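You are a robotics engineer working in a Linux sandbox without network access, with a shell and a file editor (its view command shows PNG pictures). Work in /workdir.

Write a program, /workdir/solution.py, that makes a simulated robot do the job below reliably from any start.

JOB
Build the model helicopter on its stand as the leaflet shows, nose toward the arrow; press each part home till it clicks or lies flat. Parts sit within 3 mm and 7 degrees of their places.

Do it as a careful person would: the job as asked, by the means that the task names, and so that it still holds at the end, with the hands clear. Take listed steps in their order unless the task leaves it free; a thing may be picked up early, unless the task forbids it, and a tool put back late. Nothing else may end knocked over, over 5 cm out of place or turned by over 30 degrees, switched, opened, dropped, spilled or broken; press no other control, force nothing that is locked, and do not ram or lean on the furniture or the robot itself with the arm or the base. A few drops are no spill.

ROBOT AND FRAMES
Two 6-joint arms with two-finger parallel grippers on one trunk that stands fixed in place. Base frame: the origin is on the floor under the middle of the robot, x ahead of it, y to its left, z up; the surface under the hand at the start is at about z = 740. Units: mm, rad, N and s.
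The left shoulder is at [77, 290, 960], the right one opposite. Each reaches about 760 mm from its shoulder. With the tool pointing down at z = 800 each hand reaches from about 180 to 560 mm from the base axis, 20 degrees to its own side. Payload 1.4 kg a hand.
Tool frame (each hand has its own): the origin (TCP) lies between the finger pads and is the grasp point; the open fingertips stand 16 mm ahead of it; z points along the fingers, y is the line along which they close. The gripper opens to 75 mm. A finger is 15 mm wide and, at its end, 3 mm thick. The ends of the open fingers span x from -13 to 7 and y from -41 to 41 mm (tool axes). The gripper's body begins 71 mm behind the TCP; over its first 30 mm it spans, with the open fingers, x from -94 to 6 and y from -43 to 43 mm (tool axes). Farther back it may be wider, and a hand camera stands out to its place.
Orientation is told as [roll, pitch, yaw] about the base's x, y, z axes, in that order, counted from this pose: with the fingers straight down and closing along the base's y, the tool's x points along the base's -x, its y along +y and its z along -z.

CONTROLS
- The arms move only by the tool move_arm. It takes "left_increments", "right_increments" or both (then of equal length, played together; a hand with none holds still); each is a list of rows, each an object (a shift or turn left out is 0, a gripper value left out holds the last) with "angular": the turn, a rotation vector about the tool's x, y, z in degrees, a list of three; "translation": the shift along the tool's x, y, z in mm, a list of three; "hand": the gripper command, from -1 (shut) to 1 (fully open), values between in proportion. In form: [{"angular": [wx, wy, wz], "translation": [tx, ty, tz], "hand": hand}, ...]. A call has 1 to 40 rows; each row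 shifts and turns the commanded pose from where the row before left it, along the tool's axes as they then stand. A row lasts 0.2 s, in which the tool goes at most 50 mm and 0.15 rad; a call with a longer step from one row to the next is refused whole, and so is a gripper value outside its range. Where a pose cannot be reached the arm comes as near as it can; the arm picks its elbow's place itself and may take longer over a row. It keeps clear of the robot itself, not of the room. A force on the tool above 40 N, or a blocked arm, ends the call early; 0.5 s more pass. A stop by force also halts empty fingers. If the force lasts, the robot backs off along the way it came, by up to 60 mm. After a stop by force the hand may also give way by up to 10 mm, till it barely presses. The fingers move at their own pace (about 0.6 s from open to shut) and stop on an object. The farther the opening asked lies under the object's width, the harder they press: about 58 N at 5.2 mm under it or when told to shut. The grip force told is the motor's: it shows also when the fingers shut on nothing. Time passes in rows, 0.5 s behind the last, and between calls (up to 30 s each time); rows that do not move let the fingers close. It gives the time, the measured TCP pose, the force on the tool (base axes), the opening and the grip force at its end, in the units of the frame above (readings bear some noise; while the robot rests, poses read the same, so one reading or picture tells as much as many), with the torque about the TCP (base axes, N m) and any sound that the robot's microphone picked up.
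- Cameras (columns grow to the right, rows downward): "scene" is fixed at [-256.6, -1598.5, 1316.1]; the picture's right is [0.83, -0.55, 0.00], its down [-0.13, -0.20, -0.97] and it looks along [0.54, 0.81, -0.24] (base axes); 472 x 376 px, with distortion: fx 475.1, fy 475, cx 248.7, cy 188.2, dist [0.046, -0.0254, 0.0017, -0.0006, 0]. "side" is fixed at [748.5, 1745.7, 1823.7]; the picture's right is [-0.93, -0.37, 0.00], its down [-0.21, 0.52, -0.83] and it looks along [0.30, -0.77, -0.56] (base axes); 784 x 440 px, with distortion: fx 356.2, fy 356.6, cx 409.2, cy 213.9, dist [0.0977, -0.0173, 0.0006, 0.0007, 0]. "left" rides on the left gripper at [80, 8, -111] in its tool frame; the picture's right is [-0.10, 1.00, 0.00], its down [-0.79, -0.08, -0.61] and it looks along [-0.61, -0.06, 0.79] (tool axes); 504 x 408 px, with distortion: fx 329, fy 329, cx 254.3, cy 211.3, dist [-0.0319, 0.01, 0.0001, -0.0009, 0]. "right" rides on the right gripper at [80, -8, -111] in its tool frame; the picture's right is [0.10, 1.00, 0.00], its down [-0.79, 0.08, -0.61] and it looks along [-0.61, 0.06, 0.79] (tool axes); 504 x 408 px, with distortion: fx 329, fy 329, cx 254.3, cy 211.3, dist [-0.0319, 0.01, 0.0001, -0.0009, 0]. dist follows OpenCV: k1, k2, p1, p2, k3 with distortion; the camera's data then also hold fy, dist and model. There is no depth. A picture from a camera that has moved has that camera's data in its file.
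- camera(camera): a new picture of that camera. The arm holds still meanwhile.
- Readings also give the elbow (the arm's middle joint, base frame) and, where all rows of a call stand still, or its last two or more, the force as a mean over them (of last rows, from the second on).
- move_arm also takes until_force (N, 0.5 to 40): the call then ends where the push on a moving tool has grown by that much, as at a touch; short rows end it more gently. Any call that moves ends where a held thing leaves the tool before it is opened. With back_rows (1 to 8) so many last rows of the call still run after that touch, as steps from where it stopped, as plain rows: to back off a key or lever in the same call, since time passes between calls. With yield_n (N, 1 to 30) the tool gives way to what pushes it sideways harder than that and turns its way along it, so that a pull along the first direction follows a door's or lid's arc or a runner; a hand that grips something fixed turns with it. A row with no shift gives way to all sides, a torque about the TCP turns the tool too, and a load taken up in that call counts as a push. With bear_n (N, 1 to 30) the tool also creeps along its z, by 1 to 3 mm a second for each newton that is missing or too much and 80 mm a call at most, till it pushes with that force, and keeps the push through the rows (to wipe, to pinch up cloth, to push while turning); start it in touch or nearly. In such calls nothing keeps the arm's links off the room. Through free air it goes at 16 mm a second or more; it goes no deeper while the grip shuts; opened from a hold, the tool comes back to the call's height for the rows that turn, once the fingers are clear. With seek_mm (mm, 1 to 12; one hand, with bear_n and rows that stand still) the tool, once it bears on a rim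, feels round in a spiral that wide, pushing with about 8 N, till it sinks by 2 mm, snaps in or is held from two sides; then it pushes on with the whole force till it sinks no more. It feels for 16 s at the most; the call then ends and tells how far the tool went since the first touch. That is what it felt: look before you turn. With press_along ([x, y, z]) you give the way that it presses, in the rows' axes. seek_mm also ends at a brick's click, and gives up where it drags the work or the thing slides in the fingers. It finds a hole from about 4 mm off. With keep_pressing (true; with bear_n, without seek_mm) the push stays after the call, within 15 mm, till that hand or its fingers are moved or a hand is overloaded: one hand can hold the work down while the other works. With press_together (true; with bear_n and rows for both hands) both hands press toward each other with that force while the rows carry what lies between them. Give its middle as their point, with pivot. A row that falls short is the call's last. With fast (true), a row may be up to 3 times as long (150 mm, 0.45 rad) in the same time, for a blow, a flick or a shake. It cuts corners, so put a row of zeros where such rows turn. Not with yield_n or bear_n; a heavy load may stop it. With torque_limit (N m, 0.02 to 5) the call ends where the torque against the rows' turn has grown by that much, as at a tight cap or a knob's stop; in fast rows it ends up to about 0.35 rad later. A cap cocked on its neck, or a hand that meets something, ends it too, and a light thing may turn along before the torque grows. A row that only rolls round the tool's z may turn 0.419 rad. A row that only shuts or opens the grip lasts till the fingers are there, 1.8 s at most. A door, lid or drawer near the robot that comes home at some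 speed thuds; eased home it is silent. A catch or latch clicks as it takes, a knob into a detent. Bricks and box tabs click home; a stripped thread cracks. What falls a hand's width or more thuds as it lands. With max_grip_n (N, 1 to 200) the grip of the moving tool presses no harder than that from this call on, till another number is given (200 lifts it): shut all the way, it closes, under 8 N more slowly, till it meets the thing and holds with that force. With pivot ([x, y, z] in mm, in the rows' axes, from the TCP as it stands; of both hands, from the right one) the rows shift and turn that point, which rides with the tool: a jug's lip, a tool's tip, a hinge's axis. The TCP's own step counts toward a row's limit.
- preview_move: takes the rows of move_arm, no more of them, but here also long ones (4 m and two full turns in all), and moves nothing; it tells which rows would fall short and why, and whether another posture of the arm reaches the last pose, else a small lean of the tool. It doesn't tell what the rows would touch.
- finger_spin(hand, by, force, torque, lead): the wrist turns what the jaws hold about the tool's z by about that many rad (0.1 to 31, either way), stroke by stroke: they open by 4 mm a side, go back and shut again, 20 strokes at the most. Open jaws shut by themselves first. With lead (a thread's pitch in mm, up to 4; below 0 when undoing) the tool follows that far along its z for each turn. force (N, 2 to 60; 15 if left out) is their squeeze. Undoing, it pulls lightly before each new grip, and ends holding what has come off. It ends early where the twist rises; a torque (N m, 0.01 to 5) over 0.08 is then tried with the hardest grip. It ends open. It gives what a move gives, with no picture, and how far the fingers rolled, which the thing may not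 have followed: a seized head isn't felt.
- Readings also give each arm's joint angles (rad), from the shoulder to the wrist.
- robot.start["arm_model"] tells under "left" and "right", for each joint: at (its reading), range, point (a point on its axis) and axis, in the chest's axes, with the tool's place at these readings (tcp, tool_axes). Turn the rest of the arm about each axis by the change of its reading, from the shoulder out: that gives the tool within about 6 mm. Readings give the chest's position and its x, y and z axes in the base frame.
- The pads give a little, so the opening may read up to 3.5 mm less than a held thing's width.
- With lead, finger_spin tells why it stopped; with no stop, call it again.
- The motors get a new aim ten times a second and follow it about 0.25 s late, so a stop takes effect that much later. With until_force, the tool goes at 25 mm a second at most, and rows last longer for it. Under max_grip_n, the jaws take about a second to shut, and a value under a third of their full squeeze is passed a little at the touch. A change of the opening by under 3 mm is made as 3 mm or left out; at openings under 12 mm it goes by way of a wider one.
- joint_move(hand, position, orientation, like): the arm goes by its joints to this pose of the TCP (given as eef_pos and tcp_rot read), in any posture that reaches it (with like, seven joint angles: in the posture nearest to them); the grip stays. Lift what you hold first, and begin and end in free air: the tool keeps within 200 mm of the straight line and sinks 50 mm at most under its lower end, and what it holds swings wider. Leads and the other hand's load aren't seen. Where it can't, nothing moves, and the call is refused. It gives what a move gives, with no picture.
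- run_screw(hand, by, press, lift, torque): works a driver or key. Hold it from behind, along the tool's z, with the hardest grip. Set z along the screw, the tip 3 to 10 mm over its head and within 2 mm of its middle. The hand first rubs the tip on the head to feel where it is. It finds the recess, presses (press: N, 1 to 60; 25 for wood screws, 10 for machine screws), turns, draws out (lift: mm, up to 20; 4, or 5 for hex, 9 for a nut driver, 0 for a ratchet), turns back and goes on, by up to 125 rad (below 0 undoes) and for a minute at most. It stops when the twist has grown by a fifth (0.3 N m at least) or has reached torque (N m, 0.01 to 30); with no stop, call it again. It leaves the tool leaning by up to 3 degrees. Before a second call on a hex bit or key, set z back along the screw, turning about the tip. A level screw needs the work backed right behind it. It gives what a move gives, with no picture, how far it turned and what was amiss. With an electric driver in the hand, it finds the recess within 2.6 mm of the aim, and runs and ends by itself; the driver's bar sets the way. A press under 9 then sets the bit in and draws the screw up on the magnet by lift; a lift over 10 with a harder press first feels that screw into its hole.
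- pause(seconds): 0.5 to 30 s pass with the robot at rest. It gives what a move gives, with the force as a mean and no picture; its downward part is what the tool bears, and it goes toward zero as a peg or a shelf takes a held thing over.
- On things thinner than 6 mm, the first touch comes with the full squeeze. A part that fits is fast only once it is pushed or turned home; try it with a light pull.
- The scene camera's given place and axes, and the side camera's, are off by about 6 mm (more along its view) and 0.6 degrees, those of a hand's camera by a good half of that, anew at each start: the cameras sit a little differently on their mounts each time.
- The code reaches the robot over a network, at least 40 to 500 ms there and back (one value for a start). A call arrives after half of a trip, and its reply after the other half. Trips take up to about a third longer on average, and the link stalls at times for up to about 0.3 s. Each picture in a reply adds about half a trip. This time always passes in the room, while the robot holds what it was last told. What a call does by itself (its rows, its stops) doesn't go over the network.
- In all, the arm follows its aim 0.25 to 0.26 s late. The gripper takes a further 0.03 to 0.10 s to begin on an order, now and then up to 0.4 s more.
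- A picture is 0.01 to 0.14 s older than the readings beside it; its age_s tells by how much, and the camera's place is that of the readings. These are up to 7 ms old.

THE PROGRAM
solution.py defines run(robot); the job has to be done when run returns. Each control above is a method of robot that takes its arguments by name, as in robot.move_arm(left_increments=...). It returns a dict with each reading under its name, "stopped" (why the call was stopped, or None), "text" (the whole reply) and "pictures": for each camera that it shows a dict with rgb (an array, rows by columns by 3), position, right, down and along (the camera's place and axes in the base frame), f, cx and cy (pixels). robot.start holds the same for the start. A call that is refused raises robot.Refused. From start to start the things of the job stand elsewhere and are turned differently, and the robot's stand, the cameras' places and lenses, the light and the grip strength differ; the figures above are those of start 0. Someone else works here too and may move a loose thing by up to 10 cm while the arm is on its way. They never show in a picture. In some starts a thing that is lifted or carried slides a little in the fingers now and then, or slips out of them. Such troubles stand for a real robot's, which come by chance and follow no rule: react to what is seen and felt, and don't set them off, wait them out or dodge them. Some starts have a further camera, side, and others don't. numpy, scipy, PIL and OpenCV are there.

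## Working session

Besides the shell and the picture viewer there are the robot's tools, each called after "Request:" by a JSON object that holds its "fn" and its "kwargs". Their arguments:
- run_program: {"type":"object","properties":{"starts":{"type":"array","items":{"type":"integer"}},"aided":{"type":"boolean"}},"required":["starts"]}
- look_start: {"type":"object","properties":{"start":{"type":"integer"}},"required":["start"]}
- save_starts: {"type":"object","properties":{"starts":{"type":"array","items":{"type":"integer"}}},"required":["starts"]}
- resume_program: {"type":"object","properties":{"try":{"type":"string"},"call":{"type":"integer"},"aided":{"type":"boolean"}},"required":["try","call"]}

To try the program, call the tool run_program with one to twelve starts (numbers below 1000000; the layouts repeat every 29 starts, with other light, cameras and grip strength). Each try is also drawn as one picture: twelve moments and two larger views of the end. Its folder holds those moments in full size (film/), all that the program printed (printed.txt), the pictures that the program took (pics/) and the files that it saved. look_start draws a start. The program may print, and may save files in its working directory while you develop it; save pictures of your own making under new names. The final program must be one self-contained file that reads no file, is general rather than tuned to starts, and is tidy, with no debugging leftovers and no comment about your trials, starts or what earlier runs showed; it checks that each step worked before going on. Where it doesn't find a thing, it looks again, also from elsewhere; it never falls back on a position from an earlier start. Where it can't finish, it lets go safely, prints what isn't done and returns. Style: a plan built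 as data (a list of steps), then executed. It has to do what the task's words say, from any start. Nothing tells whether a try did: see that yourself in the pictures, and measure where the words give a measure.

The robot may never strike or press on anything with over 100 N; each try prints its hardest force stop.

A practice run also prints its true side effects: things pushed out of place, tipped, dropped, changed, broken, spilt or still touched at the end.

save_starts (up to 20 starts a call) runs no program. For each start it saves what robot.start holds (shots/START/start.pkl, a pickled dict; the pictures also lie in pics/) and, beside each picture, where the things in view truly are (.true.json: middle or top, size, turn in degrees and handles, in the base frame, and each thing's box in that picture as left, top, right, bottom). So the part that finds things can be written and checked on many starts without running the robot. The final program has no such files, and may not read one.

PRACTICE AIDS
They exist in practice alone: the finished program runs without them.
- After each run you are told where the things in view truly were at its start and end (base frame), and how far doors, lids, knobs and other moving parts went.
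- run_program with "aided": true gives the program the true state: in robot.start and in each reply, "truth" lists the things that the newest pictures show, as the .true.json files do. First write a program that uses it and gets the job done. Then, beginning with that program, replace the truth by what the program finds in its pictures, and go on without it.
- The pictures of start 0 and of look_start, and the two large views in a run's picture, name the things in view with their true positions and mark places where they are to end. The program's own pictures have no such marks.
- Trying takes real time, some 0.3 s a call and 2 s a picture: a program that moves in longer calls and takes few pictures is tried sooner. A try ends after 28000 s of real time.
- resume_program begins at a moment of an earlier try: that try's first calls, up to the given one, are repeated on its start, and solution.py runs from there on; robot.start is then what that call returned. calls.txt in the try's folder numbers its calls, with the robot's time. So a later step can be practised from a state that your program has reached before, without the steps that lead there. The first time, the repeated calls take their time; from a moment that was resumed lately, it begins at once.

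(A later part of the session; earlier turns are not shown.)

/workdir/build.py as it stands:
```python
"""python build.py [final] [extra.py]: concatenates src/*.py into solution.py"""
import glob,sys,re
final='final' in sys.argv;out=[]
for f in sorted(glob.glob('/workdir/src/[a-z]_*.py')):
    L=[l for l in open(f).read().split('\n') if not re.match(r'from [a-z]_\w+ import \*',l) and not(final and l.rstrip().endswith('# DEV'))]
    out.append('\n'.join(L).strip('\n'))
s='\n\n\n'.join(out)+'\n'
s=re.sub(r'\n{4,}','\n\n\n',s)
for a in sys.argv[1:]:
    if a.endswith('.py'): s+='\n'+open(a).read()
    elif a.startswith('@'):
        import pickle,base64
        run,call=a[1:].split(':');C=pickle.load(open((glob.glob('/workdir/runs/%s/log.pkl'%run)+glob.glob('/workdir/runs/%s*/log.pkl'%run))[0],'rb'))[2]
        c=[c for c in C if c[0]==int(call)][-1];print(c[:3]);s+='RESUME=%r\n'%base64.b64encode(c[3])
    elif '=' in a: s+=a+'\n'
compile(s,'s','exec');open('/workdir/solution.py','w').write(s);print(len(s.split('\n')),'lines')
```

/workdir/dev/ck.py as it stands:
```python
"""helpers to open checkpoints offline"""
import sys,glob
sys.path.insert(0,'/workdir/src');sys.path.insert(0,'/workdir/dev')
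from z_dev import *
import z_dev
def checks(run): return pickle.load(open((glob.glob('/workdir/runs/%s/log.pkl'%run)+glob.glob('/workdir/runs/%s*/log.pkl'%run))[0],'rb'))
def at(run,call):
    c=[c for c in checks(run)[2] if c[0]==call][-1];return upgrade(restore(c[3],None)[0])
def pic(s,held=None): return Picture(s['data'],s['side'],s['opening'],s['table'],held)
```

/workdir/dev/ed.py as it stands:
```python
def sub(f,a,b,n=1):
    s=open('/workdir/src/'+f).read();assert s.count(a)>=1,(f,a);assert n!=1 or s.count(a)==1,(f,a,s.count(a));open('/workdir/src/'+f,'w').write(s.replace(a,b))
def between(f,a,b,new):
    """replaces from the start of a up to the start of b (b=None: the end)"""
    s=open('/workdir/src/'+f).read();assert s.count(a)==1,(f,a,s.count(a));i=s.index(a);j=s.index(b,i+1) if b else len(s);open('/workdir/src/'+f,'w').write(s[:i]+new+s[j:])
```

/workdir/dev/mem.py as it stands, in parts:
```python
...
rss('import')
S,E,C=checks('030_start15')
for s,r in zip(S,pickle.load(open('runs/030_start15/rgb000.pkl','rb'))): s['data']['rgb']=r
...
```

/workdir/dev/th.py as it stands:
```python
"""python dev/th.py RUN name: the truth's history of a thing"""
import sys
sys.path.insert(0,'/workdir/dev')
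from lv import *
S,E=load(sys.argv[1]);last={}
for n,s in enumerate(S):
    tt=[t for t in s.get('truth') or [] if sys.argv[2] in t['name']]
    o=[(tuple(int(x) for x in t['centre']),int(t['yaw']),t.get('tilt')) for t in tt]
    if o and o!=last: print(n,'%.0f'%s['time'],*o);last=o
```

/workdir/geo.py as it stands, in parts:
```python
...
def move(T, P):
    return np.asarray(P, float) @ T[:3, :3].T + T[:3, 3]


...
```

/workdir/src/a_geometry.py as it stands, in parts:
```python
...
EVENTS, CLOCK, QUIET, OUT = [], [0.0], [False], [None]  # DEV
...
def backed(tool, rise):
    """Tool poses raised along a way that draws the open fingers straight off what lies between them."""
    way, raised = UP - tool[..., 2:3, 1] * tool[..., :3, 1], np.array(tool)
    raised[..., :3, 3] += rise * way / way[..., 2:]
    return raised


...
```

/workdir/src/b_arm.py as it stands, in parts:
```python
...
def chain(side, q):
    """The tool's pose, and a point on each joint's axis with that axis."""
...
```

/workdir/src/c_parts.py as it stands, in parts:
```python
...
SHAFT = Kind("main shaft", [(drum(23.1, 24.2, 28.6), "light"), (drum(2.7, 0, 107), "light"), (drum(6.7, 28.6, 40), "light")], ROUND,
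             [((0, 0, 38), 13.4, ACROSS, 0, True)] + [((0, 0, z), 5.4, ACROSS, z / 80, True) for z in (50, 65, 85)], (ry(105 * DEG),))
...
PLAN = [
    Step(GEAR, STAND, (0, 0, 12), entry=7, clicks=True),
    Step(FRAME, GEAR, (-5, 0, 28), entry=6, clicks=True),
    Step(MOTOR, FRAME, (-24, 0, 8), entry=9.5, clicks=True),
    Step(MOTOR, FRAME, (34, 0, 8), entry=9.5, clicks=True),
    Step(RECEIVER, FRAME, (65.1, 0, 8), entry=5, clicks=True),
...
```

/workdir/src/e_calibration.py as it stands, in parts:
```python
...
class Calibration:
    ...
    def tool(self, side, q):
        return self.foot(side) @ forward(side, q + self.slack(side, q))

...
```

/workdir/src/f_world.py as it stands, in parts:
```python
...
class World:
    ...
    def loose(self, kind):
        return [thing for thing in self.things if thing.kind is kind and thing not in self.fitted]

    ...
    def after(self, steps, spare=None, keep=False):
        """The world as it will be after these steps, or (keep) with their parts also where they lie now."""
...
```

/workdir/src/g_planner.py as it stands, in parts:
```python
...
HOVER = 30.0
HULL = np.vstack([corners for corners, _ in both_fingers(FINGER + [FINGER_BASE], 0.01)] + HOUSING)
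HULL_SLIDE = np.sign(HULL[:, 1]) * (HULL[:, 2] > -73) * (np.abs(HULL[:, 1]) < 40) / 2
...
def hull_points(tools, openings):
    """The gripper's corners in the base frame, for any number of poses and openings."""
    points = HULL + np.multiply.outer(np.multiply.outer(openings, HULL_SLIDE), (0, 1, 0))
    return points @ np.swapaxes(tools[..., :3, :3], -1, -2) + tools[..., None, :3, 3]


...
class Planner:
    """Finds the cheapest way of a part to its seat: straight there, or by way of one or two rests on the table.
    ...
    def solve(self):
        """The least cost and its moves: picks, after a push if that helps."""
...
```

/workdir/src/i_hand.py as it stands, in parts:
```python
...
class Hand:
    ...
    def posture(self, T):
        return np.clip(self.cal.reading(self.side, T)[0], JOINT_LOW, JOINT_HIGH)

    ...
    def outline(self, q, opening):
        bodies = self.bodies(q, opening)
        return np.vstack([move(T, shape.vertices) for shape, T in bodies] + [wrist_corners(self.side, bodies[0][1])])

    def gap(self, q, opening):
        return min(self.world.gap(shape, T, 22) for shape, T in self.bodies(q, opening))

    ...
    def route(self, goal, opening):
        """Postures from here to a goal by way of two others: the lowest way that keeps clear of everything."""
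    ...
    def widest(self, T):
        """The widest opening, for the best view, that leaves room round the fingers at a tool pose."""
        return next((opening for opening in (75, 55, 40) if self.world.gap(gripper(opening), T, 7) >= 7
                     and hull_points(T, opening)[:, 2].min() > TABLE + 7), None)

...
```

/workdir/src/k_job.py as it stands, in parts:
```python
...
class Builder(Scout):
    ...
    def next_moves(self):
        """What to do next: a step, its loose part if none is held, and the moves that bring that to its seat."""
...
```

View /workdir/v/a.png

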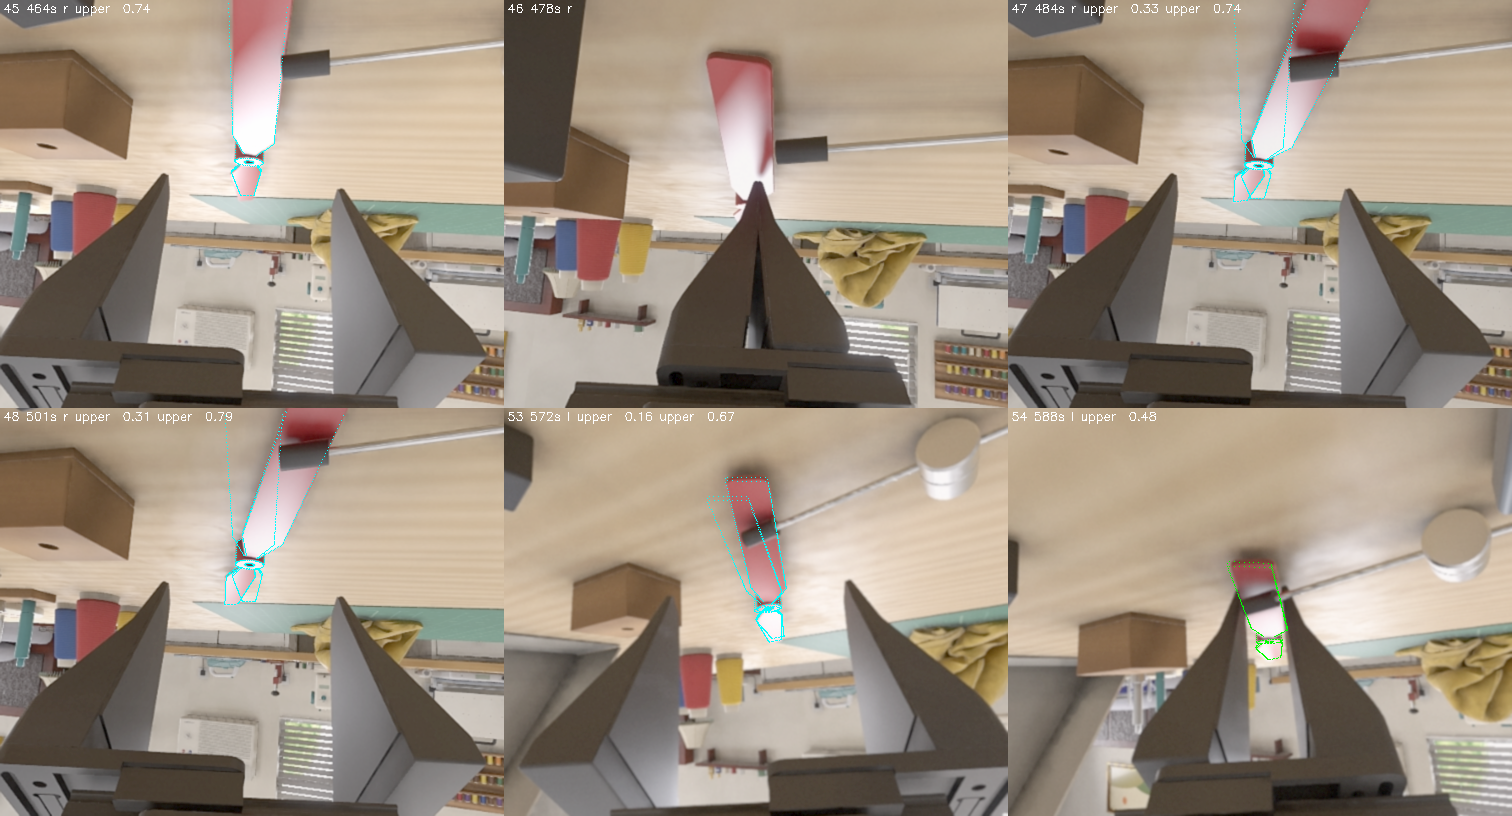

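```bash
cd /workdir && export OMP_NUM_THREADS=1; cat > dev/mem2.py <<'E'
import resource,sys,time,tracemalloc
sys.path.insert(0,'/workdir/dev')
from ck import *
C=checks('030_start15')[2]
b=at('030_start15',C[0][0]);w=b.world
tracemalloc.start()
for st in PLAN:
    if st is PLAN[3]: continue
    tracemalloc.reset_peak();t=time.process_time()
    part=w.loose(st.kind)[0];i=PLAN.index(st)
    c=Planner(w.after(PLAN[:i],part),st,part).solve()[0]
    print(st.kind.name,'%.1f'%c,[x>>20 for x in tracemalloc.get_traced_memory()],'%.1f s'%(time.process_time()-t))
E
python dev/mem2.py
```

```text
landing gear 4.2 [0, 15] 0.1 s
frame 5.5 [1, 8] 0.1 s
motor 12.5 [6, 44] 1.5 s
receiver 5.0 [7, 17] 0.5 s
battery 4.9 [8, 18] 0.2 s
main shaft 8.4 [10, 154] 0.5 s
canopy 4.5 [11, 21] 0.2 s
tail boom 4.1 [6, 20] 0.1 s
swashplate 7.0 [6, 20] 0.1 s
lower rotor 16.4 [9, 26] 1.7 s
spacer 5.7 [9, 23] 0.2 s
upper rotor 23.2 [12, 26] 6.8 s
flybar 5.6 [12, 18] 0.1 s
```

```bash
cd /workdir && export OMP_NUM_THREADS=1; python - <<'E'
import sys;sys.path.insert(0,'dev')
from ed import *
sub('g_planner.py','''    points = HULL + np.multiply.outer(np.multiply.outer(openings, HULL_SLIDE), (0, 1, 0))
    return points @ np.swapaxes(tools[..., :3, :3], -1, -2) + tools[..., None, :3, 3]
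''','''    axes = np.float32(np.swapaxes(tools[..., :3, :], -1, -2))
    points = np.float32(HULL) @ axes[..., :3, :] + axes[..., 3:, :]
    points += np.float32(np.multiply.outer(openings, HULL_SLIDE))[..., None] * axes[..., 1:2, :]
    return points
''')
E
python dev/mem2.py | sed -n 3,7p; python build.py
```

```text
motor 12.5 [6, 30] 1.2 s
receiver 5.0 [7, 12] 0.5 s
battery 4.9 [8, 14] 0.2 s
main shaft 8.4 [10, 70] 0.4 s
canopy 4.5 [11, 17] 0.2 s
2299 lines
```

Request:
{"fn": "run_program", "kwargs": {"starts": [9,10,13,18,22,23,24,25,26,27], "aided": true}}

```text
start 9: the program ran to its end; ended at 1744 s after 814 calls; force stops 0; side effects: none; picture: runs/031_start9/film.png
truly, at the start (base frame, mm): building stand middle [507.0, -105.0, 749.0], turned -100.0 degrees; flight battery middle [287.0, 62.0, 749.0], turned 160.0 degrees; swashplate middle [390.0, -290.0, 746.0], turned -87.0 degrees; lower rotor middle [626.0, 58.0, 747.0], turned -87.0 degrees; rotor spacer middle [574.0, -517.0, 749.0], turned -26.0 degrees; upper rotor middle [653.0, -320.0, 747.0], turned -81.0 degrees; landing gear middle [578.0, 362.0, 757.0], turned 5.0 degrees; helicopter frame middle [446.0, 62.0, 758.0], turned -3.0 degrees; motor middle [483.0, -268.0, 749.0], turned 22.0 degrees; motor middle [354.0, -480.0, 749.0], turned 148.0 degrees; main shaft middle [269.0, -288.0, 756.0], turned -155.0 degrees; receiver middle [401.0, -400.0, 749.0], turned -20.0 degrees; tail boom middle [470.0, -394.0, 765.0], turned -89.0 degrees; canopy middle [450.0, 312.0, 761.0], turned -68.0 degrees; flybar middle [371.0, -56.0, 749.0], turned 123.0 degrees; dust cover middle [265.0, -850.0, 779.0], turned -90.0 degrees
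truly, at the end (base frame, mm): building stand middle [505.0, -106.0, 749.0], turned -101.0 degrees; flight battery middle [520.0, -35.0, 797.0], turned -101.0 degrees; swashplate middle [505.0, -106.0, 838.0], turned -16.0 degrees; lower rotor middle [505.0, -106.0, 851.0], turned 141.0 degrees; upper rotor middle [505.0, -106.0, 883.0], turned 52.0 degrees; landing gear middle [505.0, -106.0, 769.0], turned -101.0 degrees; helicopter frame middle [506.0, -101.0, 798.0], turned -102.0 degrees; motor middle [499.0, -135.0, 806.0], turned -70.0 degrees; motor middle [511.0, -78.0, 806.0], turned 138.0 degrees; main shaft middle [505.0, -106.0, 846.0], turned -44.0 degrees; receiver middle [493.0, -165.0, 797.0], turned 78.0 degrees; tail boom middle [476.0, -249.0, 813.0], turned -102.0 degrees; canopy middle [524.0, -16.0, 810.0], turned -101.0 degrees; flybar middle [505.0, -106.0, 900.0], turned -101.0 degrees
The helicopter is built.
242 MB, cpu 137, time 1744, calls 814, pictures 121

start 10: the program ran to its end; ended at 1394 s after 794 calls; force stops 0; side effects: none; picture: runs/031_start10/film.png
truly, at the start (base frame, mm): building stand middle [475.0, -60.0, 749.0], turned -90.0 degrees; flight battery middle [485.0, 301.0, 749.0], turned -86.0 degrees; swashplate middle [335.0, -8.0, 746.0], turned -117.0 degrees; lower rotor middle [627.0, 75.0, 747.0], turned -90.0 degrees; rotor spacer middle [379.0, 2.0, 749.0], turned 177.0 degrees; upper rotor middle [665.0, -253.0, 747.0], turned -76.0 degrees; landing gear middle [319.0, 346.0, 757.0], turned -106.0 degrees; helicopter frame middle [565.0, 135.0, 758.0], turned -90.0 degrees; motor middle [425.0, -196.0, 749.0], turned 111.0 degrees; motor middle [564.0, -118.0, 749.0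], turned 85.0 degrees; main shaft middle [342.0, -253.0, 756.0], turned 120.0 degrees; receiver middle [558.0, -43.0, 749.0], turned 110.0 degrees; tail boom middle [475.0, -359.0, 765.0], turned -96.0 degrees; canopy middle [492.0, 404.0, 761.0], turned 115.0 degrees; flybar middle [467.0, 102.0, 749.0], turned 141.0 degrees; shaft block middle [572.0, -330.0, 755.0], turned -90.0 degrees
truly, at the end (base frame, mm): building stand middle [475.0, -60.0, 749.0], turned -90.0 degrees; flight battery middle [476.0, 14.0, 797.0], turned 89.0 degrees; swashplate middle [475.0, -60.0, 838.0], turned -69.0 degrees; lower rotor middle [475.0, -60.0, 851.0], turned 148.0 degrees; rotor spacer middle [475.0, -60.0, 867.0], turned 156.0 degrees; upper rotor middle [475.0, -60.0, 883.0], turned 63.0 degrees; landing gear middle [475.0, -60.0, 769.0], turned 90.0 degrees; helicopter frame middle [475.0, -55.0, 798.0], turned -91.0 degrees; motor middle [475.0, -31.0, 806.0], turned 71.0 degrees; motor middle [475.0, -89.0, 806.0], turned -60.0 degrees; main shaft middle [475.0, -60.0, 846.0], turned -152.0 degrees; receiver middle [474.0, -120.0, 797.0], turned 89.0 degrees; tail boom middle [473.0, -205.0, 813.0], turned -91.0 degrees; canopy middle [477.0, 32.0, 810.0], turned -91.0 degrees; flybar middle [475.0, -60.0, 900.0], turned -90.0 degrees; dust cover middle [265.0, -800.0, 779.0], turned -90.0 degrees
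The helicopter is built.
262 MB, cpu 140, time 1394, calls 794, pictures 119

start 13: the program ran to its end; ended at 1789 s after 831 calls; force stops 0; side effects: none; picture: runs/031_start13/film.png
truly, at the start (base frame, mm): building stand middle [422.0, -118.0, 749.0], turned -76.0 degrees; flight battery middle [512.0, 356.0, 749.0], turned 13.0 degrees; swashplate middle [617.0, -161.0, 746.0], turned -118.0 degrees; lower rotor middle [621.0, 34.0, 747.0], turned -91.0 degrees; rotor spacer middle [479.0, -277.0, 749.0], turned -167.0 degrees; upper rotor middle [657.0, -330.0, 747.0], turned 101.0 degrees; landing gear middle [447.0, 97.0, 757.0], turned -80.0 degrees; helicopter frame middle [554.0, 108.0, 758.0], turned -88.0 degrees; motor middle [523.0, -211.0, 749.0], turned 81.0 degrees; motor middle [557.0, -299.0, 749.0], turned 16.0 degrees; main shaft middle [271.0, -238.0, 756.0], turned 63.0 degrees; receiver middle [513.0, -461.0, 749.0], turned -124.0 degrees; tail boom middle [343.0, -406.0, 757.0], turned -140.0 degrees; canopy middle [314.0, 114.0, 761.0], turned 143.0 degrees; flybar middle [570.0, -123.0, 749.0], turned -90.0 degrees; shaft block middle [572.0, -380.0, 755.0], turned -90.0 degrees
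truly, at the end (base frame, mm): building stand middle [422.0, -118.0, 749.0], turned -76.0 degrees; flight battery middle [402.0, -47.0, 798.0], turned -75.0 degrees; swashplate middle [422.0, -119.0, 838.0], turned -99.0 degrees; lower rotor middle [422.0, -118.0, 851.0], turned 164.0 degrees; rotor spacer middle [422.0, -118.0, 867.0], turned -44.0 degrees; upper rotor middle [422.0, -118.0, 883.0], turned -102.0 degrees; landing gear middle [422.0, -118.0, 769.0], turned -75.0 degrees; helicopter frame middle [421.0, -113.0, 798.0], turned -75.0 degrees; motor middle [414.0, -90.0, 806.0], turned 66.0 degrees; motor middle [430.0, -146.0, 806.0], turned 179.0 degrees; main shaft middle [422.0, -118.0, 846.0], turned -59.0 degrees; receiver middle [438.0, -176.0, 797.0], turned 105.0 degrees; tail boom middle [461.0, -259.0, 813.0], turned -75.0 degrees; canopy middle [398.0, -30.0, 810.0], turned -75.0 degrees; flybar middle [422.0, -118.0, 900.0], turned 105.0 degrees; shaft block middle [572.0, -380.0, 755.0], turned -90.0 degrees
The helicopter is built.
257 MB, cpu 143, time 1789, calls 831, pictures 128

start 18: the program ran to its end; ended at 1596 s after 839 calls; force stops 0; side effects: none; picture: runs/031_start18/film.png
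truly, at the start (base frame, mm): building stand middle [457.0, -22.0, 749.0], turned -89.0 degrees; flight battery middle [504.0, 405.0, 749.0], turned 29.0 degrees; swashplate middle [475.0, -249.0, 746.0], turned -101.0 degrees; lower rotor middle [630.0, 186.0, 747.0], turned 91.0 degrees; rotor spacer middle [600.0, -82.0, 749.0], turned -110.0 degrees; upper rotor middle [652.0, -200.0, 747.0], turned 89.0 degrees; landing gear middle [600.0, 399.0, 757.0], turned 73.0 degrees; helicopter frame middle [519.0, 208.0, 758.0], turned -74.0 degrees; motor middle [365.0, 92.0, 749.0], turned 8.0 degrees; motor middle [316.0, -30.0, 749.0], turned 61.0 degrees; main shaft middle [480.0, -259.0, 756.0], turned -101.0 degrees; receiver middle [368.0, -85.0, 749.0], turned -105.0 degrees; tail boom middle [314.0, -243.0, 757.0], turned -38.0 degrees; canopy middle [404.0, 261.0, 761.0], turned 78.0 degrees; flybar middle [536.0, 4.0, 749.0], turned -88.0 degrees; shaft block middle [572.0, -280.0, 755.0], turned -90.0 degrees
truly, at the end (base frame, mm): building stand middle [457.0, -22.0, 749.0], turned -89.0 degrees; flight battery middle [456.0, 52.0, 797.0], turned -89.0 degrees; swashplate middle [457.0, -21.0, 838.0], turned -111.0 degrees; lower rotor middle [458.0, -21.0, 851.0], turned -28.0 degrees; rotor spacer middle [457.0, -22.0, 867.0], turned 135.0 degrees; upper rotor middle [457.0, -21.0, 883.0], turned -115.0 degrees; landing gear middle [457.0, -22.0, 769.0], turned -89.0 degrees; helicopter frame middle [457.0, -17.0, 798.0], turned -89.0 degrees; motor middle [458.0, -51.0, 806.0], turned -74.0 degrees; motor middle [457.0, 7.0, 806.0], turned 77.0 degrees; main shaft middle [457.0, -21.0, 846.0], turned -89.0 degrees; receiver middle [459.0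, -82.0, 797.0], turned -89.0 degrees; tail boom middle [460.0, -167.0, 813.0], turned -89.0 degrees; canopy middle [456.0, 70.0, 810.0], turned -89.0 degrees; flybar middle [457.0, -21.0, 900.0], turned 91.0 degrees; dust cover middle [265.0, -750.0, 779.0], turned -90.0 degrees
The helicopter is built.
336 MB, cpu 163, time 1596, calls 839, pictures 129

start 22: the program ran to its end; ended at 705 s after 329 calls; force stops 0; side effects: none; picture: runs/031_start22/film.png
truly, at the start (base frame, mm): building stand middle [395.0, 27.0, 749.0], turned 8.0 degrees; flight battery middle [637.0, 401.0, 749.0], turned -162.0 degrees; swashplate middle [638.0, -348.0, 746.0], turned -111.0 degrees; lower rotor middle [676.0, 129.0, 747.0], turned -94.0 degrees; rotor spacer middle [463.0, -97.0, 749.0], turned -85.0 degrees; upper rotor middle [678.0, -216.0, 747.0], turned 179.0 degrees; landing gear middle [413.0, 190.0, 757.0], turned -172.0 degrees; helicopter frame middle [608.0, 207.0, 758.0], turned -90.0 degrees; motor middle [341.0, -228.0, 749.0], turned -1.0 degrees; motor middle [432.0, -291.0, 749.0], turned 176.0 degrees; main shaft middle [513.0, -322.0, 756.0], turned -138.0 degrees; receiver middle [421.0, -225.0, 749.0], turned -109.0 degrees; tail boom middle [419.0, -145.0, 757.0], turned 1.0 degrees; canopy middle [517.0, 363.0, 761.0], turned 176.0 degrees; flybar middle [575.0, -86.0, 749.0], turned 135.0 degrees; dust cover middle [315.0, -750.0, 779.0], turned -90.0 degrees
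truly, at the end (base frame, mm): building stand middle [395.0, 27.0, 749.0], turned 8.0 degrees; flight battery middle [637.0, 401.0, 749.0], turned -162.0 degrees; swashplate middle [638.0, -348.0, 746.0], turned -111.0 degrees; lower rotor middle [676.0, 129.0, 747.0], turned -94.0 degrees; rotor spacer middle [463.0, -97.0, 749.0], turned -85.0 degrees; upper rotor middle [678.0, -216.0, 747.0], turned 179.0 degrees; landing gear middle [395.0, 27.0, 769.0], turned -172.0 degrees; helicopter frame middle [390.0, 26.0, 798.0], turned 7.0 degrees; motor middle [424.0, 31.0, 806.0], turned -53.0 degrees; motor middle [366.0, 23.0, 806.0], turned -66.0 degrees; main shaft middle [513.0, -322.0, 756.0], turned -138.0 degrees; receiver middle [418.0, -247.0, 748.0], turned 55.0 degrees; tail boom middle [419.0, -145.0, 757.0], turned 1.0 degrees; canopy middle [517.0, 363.0, 761.0], turned 176.0 degrees; flybar middle [334.0, -391.0, 749.0], turned 30.0 degrees; dust cover middle [315.0, -750.0, 779.0], turned -90.0 degrees
Stopped: no way was found to bring the receiver to its place
Not done: fit the receiver; fit the battery; fit the main shaft; fit the canopy; fit the tail boom; fit the swashplate; fit the lower rotor; fit the spacer; fit the upper rotor; fit the flybar
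234 MB, cpu 121, time 705, calls 329, pictures 81

start 23: the program ran to its end; ended at 2082 s after 721 calls; force stops 0; side effects: mh shaft on the floor; picture: runs/031_start23/film.png
truly, at the start (base frame, mm): building stand middle [475.0, -10.0, 749.0], turned -90.0 degrees; flight battery middle [351.0, 182.0, 749.0], turned -22.0 degrees; swashplate middle [266.0, -30.0, 746.0], turned 20.0 degrees; lower rotor middle [627.0, 125.0, 747.0], turned -90.0 degrees; rotor spacer middle [374.0, -128.0, 749.0], turned -127.0 degrees; upper rotor middle [655.0, -203.0, 747.0], turned -81.0 degrees; landing gear middle [458.0, 184.0, 757.0], turned -69.0 degrees; helicopter frame middle [574.0, 178.0, 758.0], turned -90.0 degrees; motor middle [479.0, -311.0, 749.0], turned 130.0 degrees; motor middle [370.0, 79.0, 749.0], turned -82.0 degrees; main shaft middle [200.0, -306.0, 756.0], turned 158.0 degrees; receiver middle [419.0, -229.0, 749.0], turned -174.0 degrees; tail boom middle [509.0, -155.0, 760.0], turned -96.0 degrees; canopy middle [405.0, 305.0, 761.0], turned 8.0 degrees; flybar middle [584.0, -102.0, 749.0], turned -95.0 degrees; dust cover middle [265.0, -750.0, 779.0], turned -90.0 degrees
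truly, at the end (base frame, mm): building stand middle [475.0, -10.0, 749.0], turned -90.0 degrees; flight battery middle [476.0, 64.0, 797.0], turned -91.0 degrees; swashplate middle [266.0, -30.0, 746.0], turned 20.0 degrees; lower rotor middle [627.0, 125.0, 747.0], turned -90.0 degrees; upper rotor middle [655.0, -203.0, 747.0], turned -81.0 degrees; landing gear middle [475.0, -10.0, 769.0], turned -90.0 degrees; helicopter frame middle [475.0, -5.0, 798.0], turned -91.0 degrees; motor middle [476.0, 19.0, 806.0], turned 148.0 degrees; motor middle [474.0, -39.0, 806.0], turned -75.0 degrees; main shaft middle [-195.0, -322.0, 38.0], turned -178.0 degrees; receiver middle [474.0, -70.0, 797.0], turned -92.0 degrees; tail boom middle [509.0, -155.0, 760.0], turned -96.0 degrees; canopy middle [405.0, 305.0, 761.0], turned 8.0 degrees; flybar middle [584.0, -102.0, 749.0], turned -95.0 degrees; dust cover middle [265.0, -750.0, 779.0], turned -90.0 degrees
Stopped: the main shaft is nowhere to be seen
Not done: fit the main shaft; fit the canopy; fit the tail boom; fit the swashplate; fit the lower rotor; fit the spacer; fit the upper rotor; fit the flybar
273 MB, cpu 308, time 2082, calls 721, pictures 238

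start 24: the program ran to its end; ended at 1729 s after 900 calls; force stops 0; side effects: none; picture: runs/031_start24/film.png
truly, at the start (base frame, mm): building stand middle [452.0, -84.0, 749.0], turned -83.0 degrees; flight battery middle [607.0, 230.0, 749.0], turned -93.0 degrees; swashplate middle [313.0, -111.0, 746.0], turned 35.0 degrees; lower rotor middle [627.0, 25.0, 747.0], turned -90.0 degrees; rotor spacer middle [445.0, -457.0, 749.0], turned 14.0 degrees; upper rotor middle [653.0, -305.0, 747.0], turned -85.0 degrees; landing gear middle [379.0, 90.0, 757.0], turned -9.0 degrees; helicopter frame middle [565.0, 78.0, 758.0], turned -92.0 degrees; motor middle [523.0, -264.0, 749.0], turned 37.0 degrees; motor middle [581.0, -311.0, 749.0], turned 14.0 degrees; main shaft middle [326.0, -243.0, 756.0], turned 108.0 degrees; receiver middle [501.0, -440.0, 749.0], turned 5.0 degrees; tail boom middle [439.0, -352.0, 757.0], turned -6.0 degrees; canopy middle [359.0, 199.0, 761.0], turned 30.0 degrees; flybar middle [579.0, -135.0, 749.0], turned -82.0 degrees; shaft block middle [572.0, -380.0, 755.0], turned -90.0 degrees
truly, at the end (base frame, mm): building stand middle [452.0, -84.0, 749.0], turned -83.0 degrees; flight battery middle [439.0, -13.0, 797.0], turned -81.0 degrees; swashplate middle [451.0, -84.0, 838.0], turned -58.0 degrees; lower rotor middle [452.0, -84.0, 851.0], turned 161.0 degrees; rotor spacer middle [452.0, -85.0, 867.0], turned -61.0 degrees; upper rotor middle [452.0, -84.0, 883.0], turned 74.0 degrees; landing gear middle [452.0, -84.0, 769.0], turned 98.0 degrees; helicopter frame middle [451.0, -79.0, 798.0], turned -81.0 degrees; motor middle [447.0, -56.0, 806.0], turned -170.0 degrees;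 motor middle [456.0, -113.0, 806.0], turned -69.0 degrees; main shaft middle [452.0, -84.0, 846.0], turned 85.0 degrees; receiver middle [461.0, -144.0, 797.0], turned 100.0 degrees; tail boom middle [476.0, -228.0, 813.0], turned -80.0 degrees; canopy middle [437.0, 6.0, 810.0], turned -81.0 degrees; flybar middle [452.0, -84.0, 900.0], turned -82.0 degrees; shaft block middle [572.0, -380.0, 755.0], turned -90.0 degrees
The helicopter is built.
260 MB, cpu 212, time 1729, calls 900, pictures 160

start 25: the program ran to its end; ended at 1614 s after 899 calls; force stops 0; side effects: none; picture: runs/031_start25/film.png
truly, at the start (base frame, mm): building stand middle [447.0, -7.0, 749.0], turned 96.0 degrees; flight battery middle [431.0, 210.0, 749.0], turned 84.0 degrees; swashplate middle [389.0, 142.0, 746.0], turned 39.0 degrees; lower rotor middle [628.0, 123.0, 747.0], turned -88.0 degrees; rotor spacer middle [516.0, -371.0, 749.0], turned 36.0 degrees; upper rotor middle [641.0, -169.0, 747.0], turned -87.0 degrees; landing gear middle [547.0, 425.0, 757.0], turned -164.0 degrees; helicopter frame middle [565.0, 185.0, 758.0], turned -90.0 degrees; motor middle [532.0, -175.0, 749.0], turned 76.0 degrees; motor middle [341.0, -177.0, 749.0], turned 147.0 degrees; main shaft middle [578.0, -261.0, 799.0], turned -83.0 degrees; receiver middle [334.0, 58.0, 749.0], turned -84.0 degrees; tail boom middle [451.0, -278.0, 765.0], turned -83.0 degrees; canopy middle [242.0, 274.0, 761.0], turned -97.0 degrees; flybar middle [537.0, -22.0, 749.0], turned -87.0 degrees; dust cover middle [265.0, -750.0, 779.0], turned -90.0 degrees
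truly, at the end (base frame, mm): building stand middle [447.0, -7.0, 749.0], turned 96.0 degrees; flight battery middle [455.0, -79.0, 798.0], turned 96.0 degrees; swashplate middle [448.0, -7.0, 838.0], turned 23.0 degrees; lower rotor middle [448.0, -7.0, 851.0], turned -25.0 degrees; rotor spacer middle [447.0, -7.0, 867.0], turned 28.0 degrees; upper rotor middle [447.0, -6.0, 883.0], turned -109.0 degrees; landing gear middle [447.0, -7.0, 769.0], turned 97.0 degrees; helicopter frame middle [448.0, -12.0, 798.0], turned 96.0 degrees; motor middle [444.0, 22.0, 806.0], turned 171.0 degrees; motor middle [450.0, -36.0, 806.0], turned -73.0 degrees; main shaft middle [447.0, -7.0, 846.0], turned 155.0 degrees; receiver middle [441.0, 53.0, 797.0], turned -83.0 degrees; tail boom middle [432.0, 138.0, 813.0], turned 95.0 degrees; canopy middle [457.0, -98.0, 810.0], turned 96.0 degrees; flybar middle [447.0, -7.0, 900.0], turned -83.0 degrees; dust cover middle [265.0, -750.0, 779.0], turned -90.0 degrees
The helicopter is built.
233 MB, cpu 116, time 1614, calls 899, pictures 138

start 26: the program ran to its end; ended at 1518 s after 833 calls; force stops 0; side effects: none; picture: runs/031_start26/film.png
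truly, at the start (base frame, mm): building stand middle [387.0, -33.0, 749.0], turned 21.0 degrees; flight battery middle [530.0, 487.0, 749.0], turned 23.0 degrees; swashplate middle [460.0, -262.0, 746.0], turned -135.0 degrees; lower rotor middle [621.0, 145.0, 747.0], turned -89.0 degrees; rotor spacer middle [421.0, -200.0, 749.0], turned 102.0 degrees; upper rotor middle [646.0, -161.0, 747.0], turned -89.0 degrees; landing gear middle [414.0, 260.0, 757.0], turned 164.0 degrees; helicopter frame middle [565.0, 185.0, 758.0], turned -90.0 degrees; motor middle [486.0, -164.0, 749.0], turned 62.0 degrees; motor middle [516.0, -253.0, 749.0], turned 146.0 degrees; main shaft middle [612.0, -417.0, 756.0], turned -90.0 degrees; receiver middle [504.0, -405.0, 749.0], turned 32.0 degrees; tail boom middle [334.0, -296.0, 757.0], turned -60.0 degrees; canopy middle [370.0, 135.0, 761.0], turned 97.0 degrees; flybar middle [547.0, -39.0, 749.0], turned -84.0 degrees; shaft block middle [572.0, -280.0, 755.0], turned -90.0 degrees
truly, at the end (base frame, mm): building stand middle [386.0, -33.0, 749.0], turned 21.0 degrees; flight battery middle [319.0, -59.0, 798.0], turned -159.0 degrees; swashplate middle [386.0, -33.0, 838.0], turned 134.0 degrees; lower rotor middle [387.0, -33.0, 851.0], turned 82.0 degrees; rotor spacer middle [386.0, -33.0, 867.0], turned -124.0 degrees; upper rotor middle [387.0, -33.0, 883.0], turned 175.0 degrees; landing gear middle [386.0, -33.0, 769.0], turned -159.0 degrees; helicopter frame middle [382.0, -34.0, 798.0], turned 21.0 degrees; motor middle [359.0, -43.0, 806.0], turned -53.0 degrees; motor middle [413.0, -22.0, 806.0], turned 173.0 degrees; main shaft middle [386.0, -33.0, 846.0], turned 141.0 degrees; receiver middle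 [442.0, -11.0, 797.0], turned 21.0 degrees; tail boom middle [522.0, 19.0, 813.0], turned 21.0 degrees; canopy middle [301.0, -65.0, 810.0], turned 21.0 degrees; flybar middle [386.0, -33.0, 900.0], turned 21.0 degrees; dust cover middle [265.0, -750.0, 779.0], turned -90.0 degrees
The helicopter is built.
356 MB, cpu 176, time 1518, calls 833, pictures 135

start 27: the program ran to its end; ended at 1312 s after 594 calls; force stops 0; side effects: none; picture: runs/031_start27/film.png
truly, at the start (base frame, mm): building stand middle [396.0, -79.0, 749.0], turned -180.0 degrees; flight battery middle [546.0, 75.0, 749.0], turned -11.0 degrees; swashplate middle [486.0, -325.0, 746.0], turned -85.0 degrees; lower rotor middle [677.0, -25.0, 747.0], turned -90.0 degrees; rotor spacer middle [549.0, -151.0, 749.0], turned 104.0 degrees; upper rotor middle [696.0, -346.0, 747.0], turned -93.0 degrees; landing gear middle [370.0, 83.0, 757.0], turned 174.0 degrees; helicopter frame middle [620.0, 37.0, 758.0], turned -87.0 degrees; motor middle [605.0, -338.0, 749.0], turned 129.0 degrees; motor middle [499.0, -441.0, 749.0], turned -80.0 degrees; main shaft middle [358.0, -269.0, 756.0], turned -54.0 degrees; receiver middle [443.0, -306.0, 749.0], turned 40.0 degrees; tail boom middle [501.0, -206.0, 757.0], turned -174.0 degrees; canopy middle [546.0, 320.0, 761.0], turned 127.0 degrees; flybar middle [609.0, -220.0, 749.0], turned -101.0 degrees
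truly, at the end (base frame, mm): building stand middle [396.0, -79.0, 749.0], turned -180.0 degrees; flight battery middle [469.0, -79.0, 797.0], turned 0.0 degrees; swashplate middle [396.0, -79.0, 838.0], turned 52.0 degrees; lower rotor middle [655.0, -47.0, 750.0], turned -42.0 degrees; rotor spacer middle [549.0, -151.0, 749.0], turned 104.0 degrees; upper rotor middle [696.0, -346.0, 747.0], turned -93.0 degrees; landing gear middle [396.0, -79.0, 769.0], turned -180.0 degrees; helicopter frame middle [401.0, -79.0, 798.0], turned 179.0 degrees; motor middle [425.0, -79.0, 806.0], turned -75.0 degrees; motor middle [367.0, -78.0, 806.0], turned -104.0 degrees; main shaft middle [396.0, -79.0, 846.0], turned 152.0 degrees; receiver middle [336.0, -78.0, 797.0], turned -1.0 degrees; tail boom middle [251.0, -77.0, 813.0], turned 180.0 degrees; canopy middle [488.0, -80.0, 810.0], turned -180.0 degrees; flybar middle [609.0, -220.0, 749.0], turned -101.0 degrees
Stopped: no way was found to bring the lower rotor to its place
Not done: fit the lower rotor; fit the spacer; fit the upper rotor; fit the flybar
321 MB, cpu 189, time 1312, calls 594, pictures 121
```

```bash
cd /workdir; export OMP_NUM_THREADS=1; python dev/sm.py 031_start22 | cut -c1-330; python dev/th.py 031_start22 receiver; python dev/sm.py 031_start27 rotor | cut -c1-400;  python dev/th.py 031_start27 "lower rotor"
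```

```text
##### 031_start22
139/63 flybar r-29w15 r-29w15 r+14w15 r+14w15: q0.82
203/80 flybar r-29w15 r+14w15 r+14w15:
224/94 landing gear l+0w29 l+0w29: q0.71
252/106 landing gear l+0w29: |9 L4 s3 SNAP P18 h1.1 R[-0.4 0.1 -0.1 -0.5 0 1.1] q 0.67 0.75
294/133 frame l+19w13 l+19w13: q0.71
316/144 frame l+20w12: |3 SNAP P18 h0.7 R[0.2 -0.1 -0.2 -0.3 -0.2 0.4] q 0.61 0.69
352/166 motor r+45w18 r-45w18: q0.75
384/180 motor r-45w17: |10 L1 s2 SNAP P13 h1.1 R[-0.4 -0.5 0 -0.1 0.5 -1.6] q 0.69 0.85
422/201 motor r-4w18 r-4w18 r+45w18 r-45w18: q0.68
443/212 motor r-4w17 r+45w18 r-45w18:
471/229 motor r+45w18 r-45w18: q0.64
498/241 motor r-44w17: |3 s1 SNAP P18 h-0.5 R[-0.4 -0.4 0 0.1 0.3 -1.8] q 0.72 0.89
538/263 receiver r+14w21 r+14w21: q0.83
563/276 receiver r+15w21: {> stopped in row 5 (right hand): the held thing left the tool} {DROPPED} {find receiver 0.20 0.11 0.08 0.51 0.51 0.24 0.21 0.33 0.27 0.23 [414.9 -253.4 747.8]}
565/278 receiver: {TROUBLE no way was found to bring the receiver to its place} {search receiver} {find receiver 0.23 0.35 0.23 0.34 0.33 0.59 0.56 0.26 0.36 0.39 0.33 [412.5 -238.4 747.8]}
598/278 receiver: {TROUBLE no way was found to bring the receiver to its place} {search receiver} {find receiver 0.35 0.24 0.35 0.20 0.55 0.32 0.42 0.27 0.30 0.33 0.37 [413.2 -248.2 757.8]}
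631/291 receiver: {TROUBLE no way was found to bring the receiver to its place} {search receiver} {find receiver 0.24 0.36 0.36 0.27 0.41 0.35 0.39 0.17 0.32 0.34 0.36 [412.4 -238.3 747.8]}
663/304 receiver: {TROUBLE no way was found to bring the receiver to its place} {search receiver} {find receiver 0.36 0.24 0.35 0.12 0.24 0.29 0.34 0.39 0.28 0.35 0.34 0.39 [403.4 -250.2 74}
696/316 receiver: {TROUBLE no way was found to bring the receiver to its place}
0 6 ((421, -225, 749), -109, 0)
55 561 ((420, -225, 749), -109, 0)
56 565 ((418, -247, 748), 55, 90)
##### 031_start27
991/480 lower rotor PUSH:l+40/t39@141 l+40w20 l+40w20 r+4w17 r+4w17: {route cost 6.33 0.5} {pushed [-1.8 -3.3 1.6] None} {find lower rotor 0.57 0.57 0.13 0.25 0.16 0.23 0.21 0.10 0.12 0.12 0.06 0.09 [650.5 -44.3 }
1038/494 lower rotor l+40w20 l+40w20 r+4w17 r+4w17: {missed [0 0 -0.7] 0.8 [0.4 -0.1 0.1]} {not there} {find lower rotor 0.07 0.07 0.13 0.12 0.43 0.32 0.13 0.13 0.19 0.18 [643.7 -55.5 748.6]}
1067/512 lower rotor: {TROUBLE no way was found to bring the lower rotor to its place} {search lower rotor} {find lower rotor 0.03 0.01 0.08 0.04 0.02 0.01 0.02 0.02 0.04 0.03 0.07 0.05 [700.2 746 74} {find lower rotor 0.35 0.29 0.26 0.22 0.23 0.06 0.13 0.49 0.28 0.38 0.25 0.33 0.26 0.26 [64}
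1131/512 lower rotor: {TROUBLE no way was found to bring the lower rotor to its place} {search lower rotor} {find lower rotor 0.18 0.29 0.14 0.18 0.21 0.14 0.25 0.35 0.36 0.27 0.24 0.34 0.32 0.21 [66}
1168/538 lower rotor: {TROUBLE no way was found to bring the lower rotor to its place} {search lower rotor} {find lower rotor 0.33 0.31 0.19 0.13 0.23 0.22 0.27 0.33 0.31 0.25 0.27 0.23 0.25 0.31 [65}
1203/550 lower rotor l+35w17 l+35w17 l-10w17 l-10w17: {route cost 7.91 0.68} {not there} {find lower rotor 0.11 0.19 0.15 0.11 0.06 0.24 0.27 0.14 0.12 0.18 0.17 0.19 [654 -59.7 75}
1231/568 lower rotor: {TROUBLE no way was found to bring the lower rotor to its place} {search lower rotor} {find lower rotor 0.09 0.03 0.03 0.01 0.06 0.02 0.02 0.03 0.05 0.03 0.04 0.03 [689.4 748.1 } {find lower rotor 0.12 0.30 0.22 0.25 0.13 0.25 0.03 0.34 0.26 0.26 0.24 0.25 0.31 0.27 [64}
1297/568 lower rotor: {TROUBLE no way was found to bring the lower rotor to its place}
0 6 ((677, -25, 747), -90, 0)
80 1038 ((656, -39, 747), -39, 0)
82 1063 ((657, -45, 751), -42, 83)
83 1067 ((655, -47, 750), -42, 75)
```

```bash
cd /workdir && export OMP_NUM_THREADS=1; python dev/sm.py 031_start23 shaft | cut -c1-400 | head -8; python dev/th.py 031_start23 "main shaft"; grep -A14 '== main shaft' runs/031_start23/log.txt | head -40 | cut -c1-160
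```

```text
##### 031_start23
614/285 main shaft r+29/t-28w5 r+9w5 l+50w5 l-54w5: THUD {not there} {find main shaft 0.05 0.06 0.02 0.03 0.07 0.05 0.10 0.05 0.05 0.05 0.04 [181 -408.7 742.1]} {find main shaft 0.03 0.05 0.06 0.03 0.07 0.05 0.11 0.06 0.05 0.05 0.05 [181.3 -410.8 742.1} {find main shaft 0.03 0.05 0.06 0.01 0.04 0.05 0.11 0.02 0.05 0.02 0.05 [181.3 -410.8 742.1} {search main shaft} {find main shaft 0.08 0.00 0.11 0
0 9 ((200, -306, 756), 158, 105)
54 637 ((-151, -331, 27), -120, 85)
55 637 ((-195, -322, 38), -178, 47)
  614 == main shaft r+29/t-28w5 r+9w5 l+50w5 l-54w5
  637    > heard: thud
  637 not there
  637 find main shaft 0.05 0.06 0.02 0.03 0.07 0.05 0.10 0.05 0.05 0.05 0.04 [ 181.  -408.7  742.1]
  637 find main shaft 0.03 0.05 0.06 0.03 0.07 0.05 0.11 0.06 0.05 0.05 0.05 [ 181.3 -410.8  742.1]
  644 find main shaft 0.03 0.05 0.06 0.03 0.07 0.05 0.11 0.06 0.05 0.05 0.05 [ 181.3 -410.8  742.1]
  654 find main shaft 0.03 0.05 0.06 0.01 0.04 0.05 0.11 0.02 0.05 0.02 0.05 [ 181.3 -410.8  742.1]
  654 CHECK 294
  654 search main shaft
  682 find main shaft 0.08 0.00 0.11 0.10 0.08 0.08 0.14 0.04 0.07 0.07 0.09 0.05 0.04 0.04 [ 441.7 -700.   770.3]
  718 find main shaft 0.08 0.00 0.09 0.07 0.14 0.08 0.11 0.04 0.07 0.03 0.03 0.07 0.12 0.12 [658.  113.7 770.3]
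  746 find main shaft 0.05 0.05 0.07 0.04 0.06 0.05 0.02 0.05 0.04 0.04 0.07 0.05 [150.3 251.2 740. ]
  770 find main shaft 0.12 0.05 0.08 0.09 0.14 0.07 0.09 0.07 0.09 0.11 0.08 0.09 [651.9  52.4 770.3]
  784 find main shaft 0.09 0.07 0.07 0.08 0.05 0.09 0.10 0.04 0.01 0.09 0.03 0.07 0.07 0.00 [ 615.6 -140.9  770.3]
  796 find main shaft 0.03 0.07 0.07 0.04 0.06 0.07 0.07 0.08 0.06 0.05 0.07 0.03 0.02 0.07 [625.3 461.8 742.1]
```

```bash
cd /workdir && export OMP_NUM_THREADS=1; sed -n 284,292p runs/031_start23/calls.txt; python dev/lv.py 031_start23 list | awk '$2>=560 && $2<=660'; python - <<'E'
import sys;sys.path.insert(0,'dev')
from ck import *
import z_dev
QUIET[0]=True
b=at('031_start23',285);w=b.world
sh=w.loose(SHAFT)[0];print('shaft',sh.T.round(2), move(sh.T,[[0,0,0],[0,0,26],[0,0,107]]))
step,part,moves=b.next_moves();p=moves[0];print(p.side,p.tool.round(2),p.opening)
h=b.hands[p.side];print('q now',h.q.round(2),h.parked,{s:x.parked for s,x in b.hands.items()})
above=backed(p.tool,HOVER);goal=h.posture(above);print('goal',goal.round(2))
R=h.route(goal,min(h.opening,h.widest(above) or 25))
for q in R[::2]+R[-1:]:
    T=b.cal.tool(p.side,q);pts=chain(p.side,q)[1]
    print(q.round(2),T[:3,3],'gap %.0f'%h.gap(q,75),'low %.0f'%h.outline(q,75)[:,2].min(),'elbow',pts[2],'wrist',pts[3])
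E
python dev/lv.py 031_start23 5 6 11 53 54 55 c=3
```

```text
284 614.5 s move_arm
285 614.8 s camera
286 629.7 s move_arm
287 637.1 s move_arm
288 637.4 s camera
289 638.2 s camera
290 643.8 s move_arm
291 644.0 s camera
292 653.4 s move_arm
50 564 l grip:battery:0.82
51 572 l 
52 575 l held:battery:0.89 model:model_47:0.58 locate:frame:0.58
53 614 l model:model_48:0.56 locate:battery:0.89
54 637 r measure:main shaft:0.03
55 637 r 
56 644 r 
57 654 r 
shaft [[   0.1    0.9   -0.4  230.7]
 [   0.2   -0.5   -0.9 -258.2]
 [  -1.    -0.    -0.3  770.3]
 [   0.     0.     0.     1. ]] [[ 230.7 -258.2  770.3]
 [ 219.2 -280.5  763.6]
 [ 183.4 -350.1  742.6]]
right [[   0.3    0.8   -0.5  211.1]
 [   1.    -0.3    0.  -301.3]
 [  -0.1   -0.5   -0.9  761.7]
 [   0.     0.     0.     1. ]] 16.4
q now [-0.7 -0.3  2.   1.3  1.6 -0. ] True {'left': False, 'right': True}
goal [-0.2  0.4  2.3  1.   1.7  1.6]
[-0.7 -0.3  2.   1.3  1.6 -0. ] [ 207.4 -419.4  995.7] gap 22 low 978 elbow [  15.3 -262.1 1212. ] wrist [ 206.6 -424.3 1239.5]
[-0.7 -0.3  2.   1.3  1.6  0.1] [ 211.4 -406.   987. ] gap 22 low 969 elbow [  20.7 -269.5 1214.6] wrist [ 219.5 -424.  1230. ]
[-0.6 -0.2  2.   1.3  1.6  0.3] [ 214.9 -393.   978.7] gap 22 low 962 elbow [  26.7 -276.3 1216.9] wrist [ 232.2 -422.6 1220.1]
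[-0.6 -0.2  2.   1.3  1.6  0.4] [ 217.8 -380.4  970.8] gap 22 low 954 elbow [  33.3 -282.6 1218.9] wrist [ 244.7 -420.  1209.9]
[-0.5 -0.2  2.1  1.4  1.6  0.6] [ 220.2 -368.3  963.1] gap 22 low 945 elbow [  40.4 -288.4 1220.5] wrist [ 256.8 -416.3 1199.5]
[-0.5 -0.1  2.1  1.4  1.6  0.7] [ 221.8 -356.9  955.4] gap 22 low 935 elbow [  47.9 -293.5 1221.8] wrist [ 268.4 -411.5 1188.7]
[-0.5 -0.1  2.1  1.4  1.6  0.9] [ 222.8 -346.3  947.7] gap 22 low 924 elbow [  55.9 -298.  1222.9] wrist [ 279.5 -405.7 1177.7]
[-0.4 -0.1  2.1  1.4  1.6  1. ] [ 223.  -336.5  939.8] gap 22 low 914 elbow [  64.2 -301.8 1223.5] wrist [ 289.9 -398.9 1166.5]
[-0.4 -0.   2.1  1.4  1.6  1.2] [ 222.4 -327.5  931.9] gap 22 low 904 elbow [  72.8 -304.9 1223.9] wrist [ 299.6 -391.3 1155.2]
[-0.3  0.   2.1  1.4  1.6  1.3] [ 220.8 -319.6  924. ] gap 22 low 894 elbow [  81.8 -307.2 1224. ] wrist [ 308.6 -382.8 1143.6]
[-0.3  0.1  2.1  1.4  1.7  1.5] [ 218.4 -312.6  916. ] gap 22 low 884 elbow [  90.9 -308.8 1223.7] wrist [ 316.7 -373.6 1131.9]
[-0.2  0.1  2.1  1.5  1.7  1.6] [ 215.  -306.8  908.1] gap 22 low 874 elbow [ 100.1 -309.7 1223.1] wrist [ 324.  -363.7 1120.1]
[-0.2  0.2  2.2  1.4  1.7  1.6] [ 222.9 -307.9  878.5] gap 22 low 845 elbow [ 121.7 -314.7 1220.4] wrist [ 331.9 -364.9 1090.4]
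[-0.2  0.2  2.2  1.2  1.7  1.6] [ 227.4 -308.2  849. ] gap 22 low 815 elbow [ 142.9 -319.6 1215.8] wrist [ 336.4 -365.4 1060.6]
[-0.2  0.3  2.3  1.1  1.7  1.6] [ 228.7 -307.7  819.9] gap 22 low 786 elbow [ 163.8 -324.3 1209.4] wrist [ 337.7 -365.  1031.3]
[-0.2  0.4  2.3  1.   1.7  1.6] [ 226.8 -306.6  791.7] gap 16 low 758 elbow [ 184.  -328.7 1201.2] wrist [ 335.8 -363.9 1002.9]
[-0.2  0.4  2.3  1.   1.7  1.6] [ 226.8 -306.6  791.7] gap 16 low 758 elbow [ 184.  -328.7 1201.2] wrist [ 335.8 -363.9 1002.9]
```

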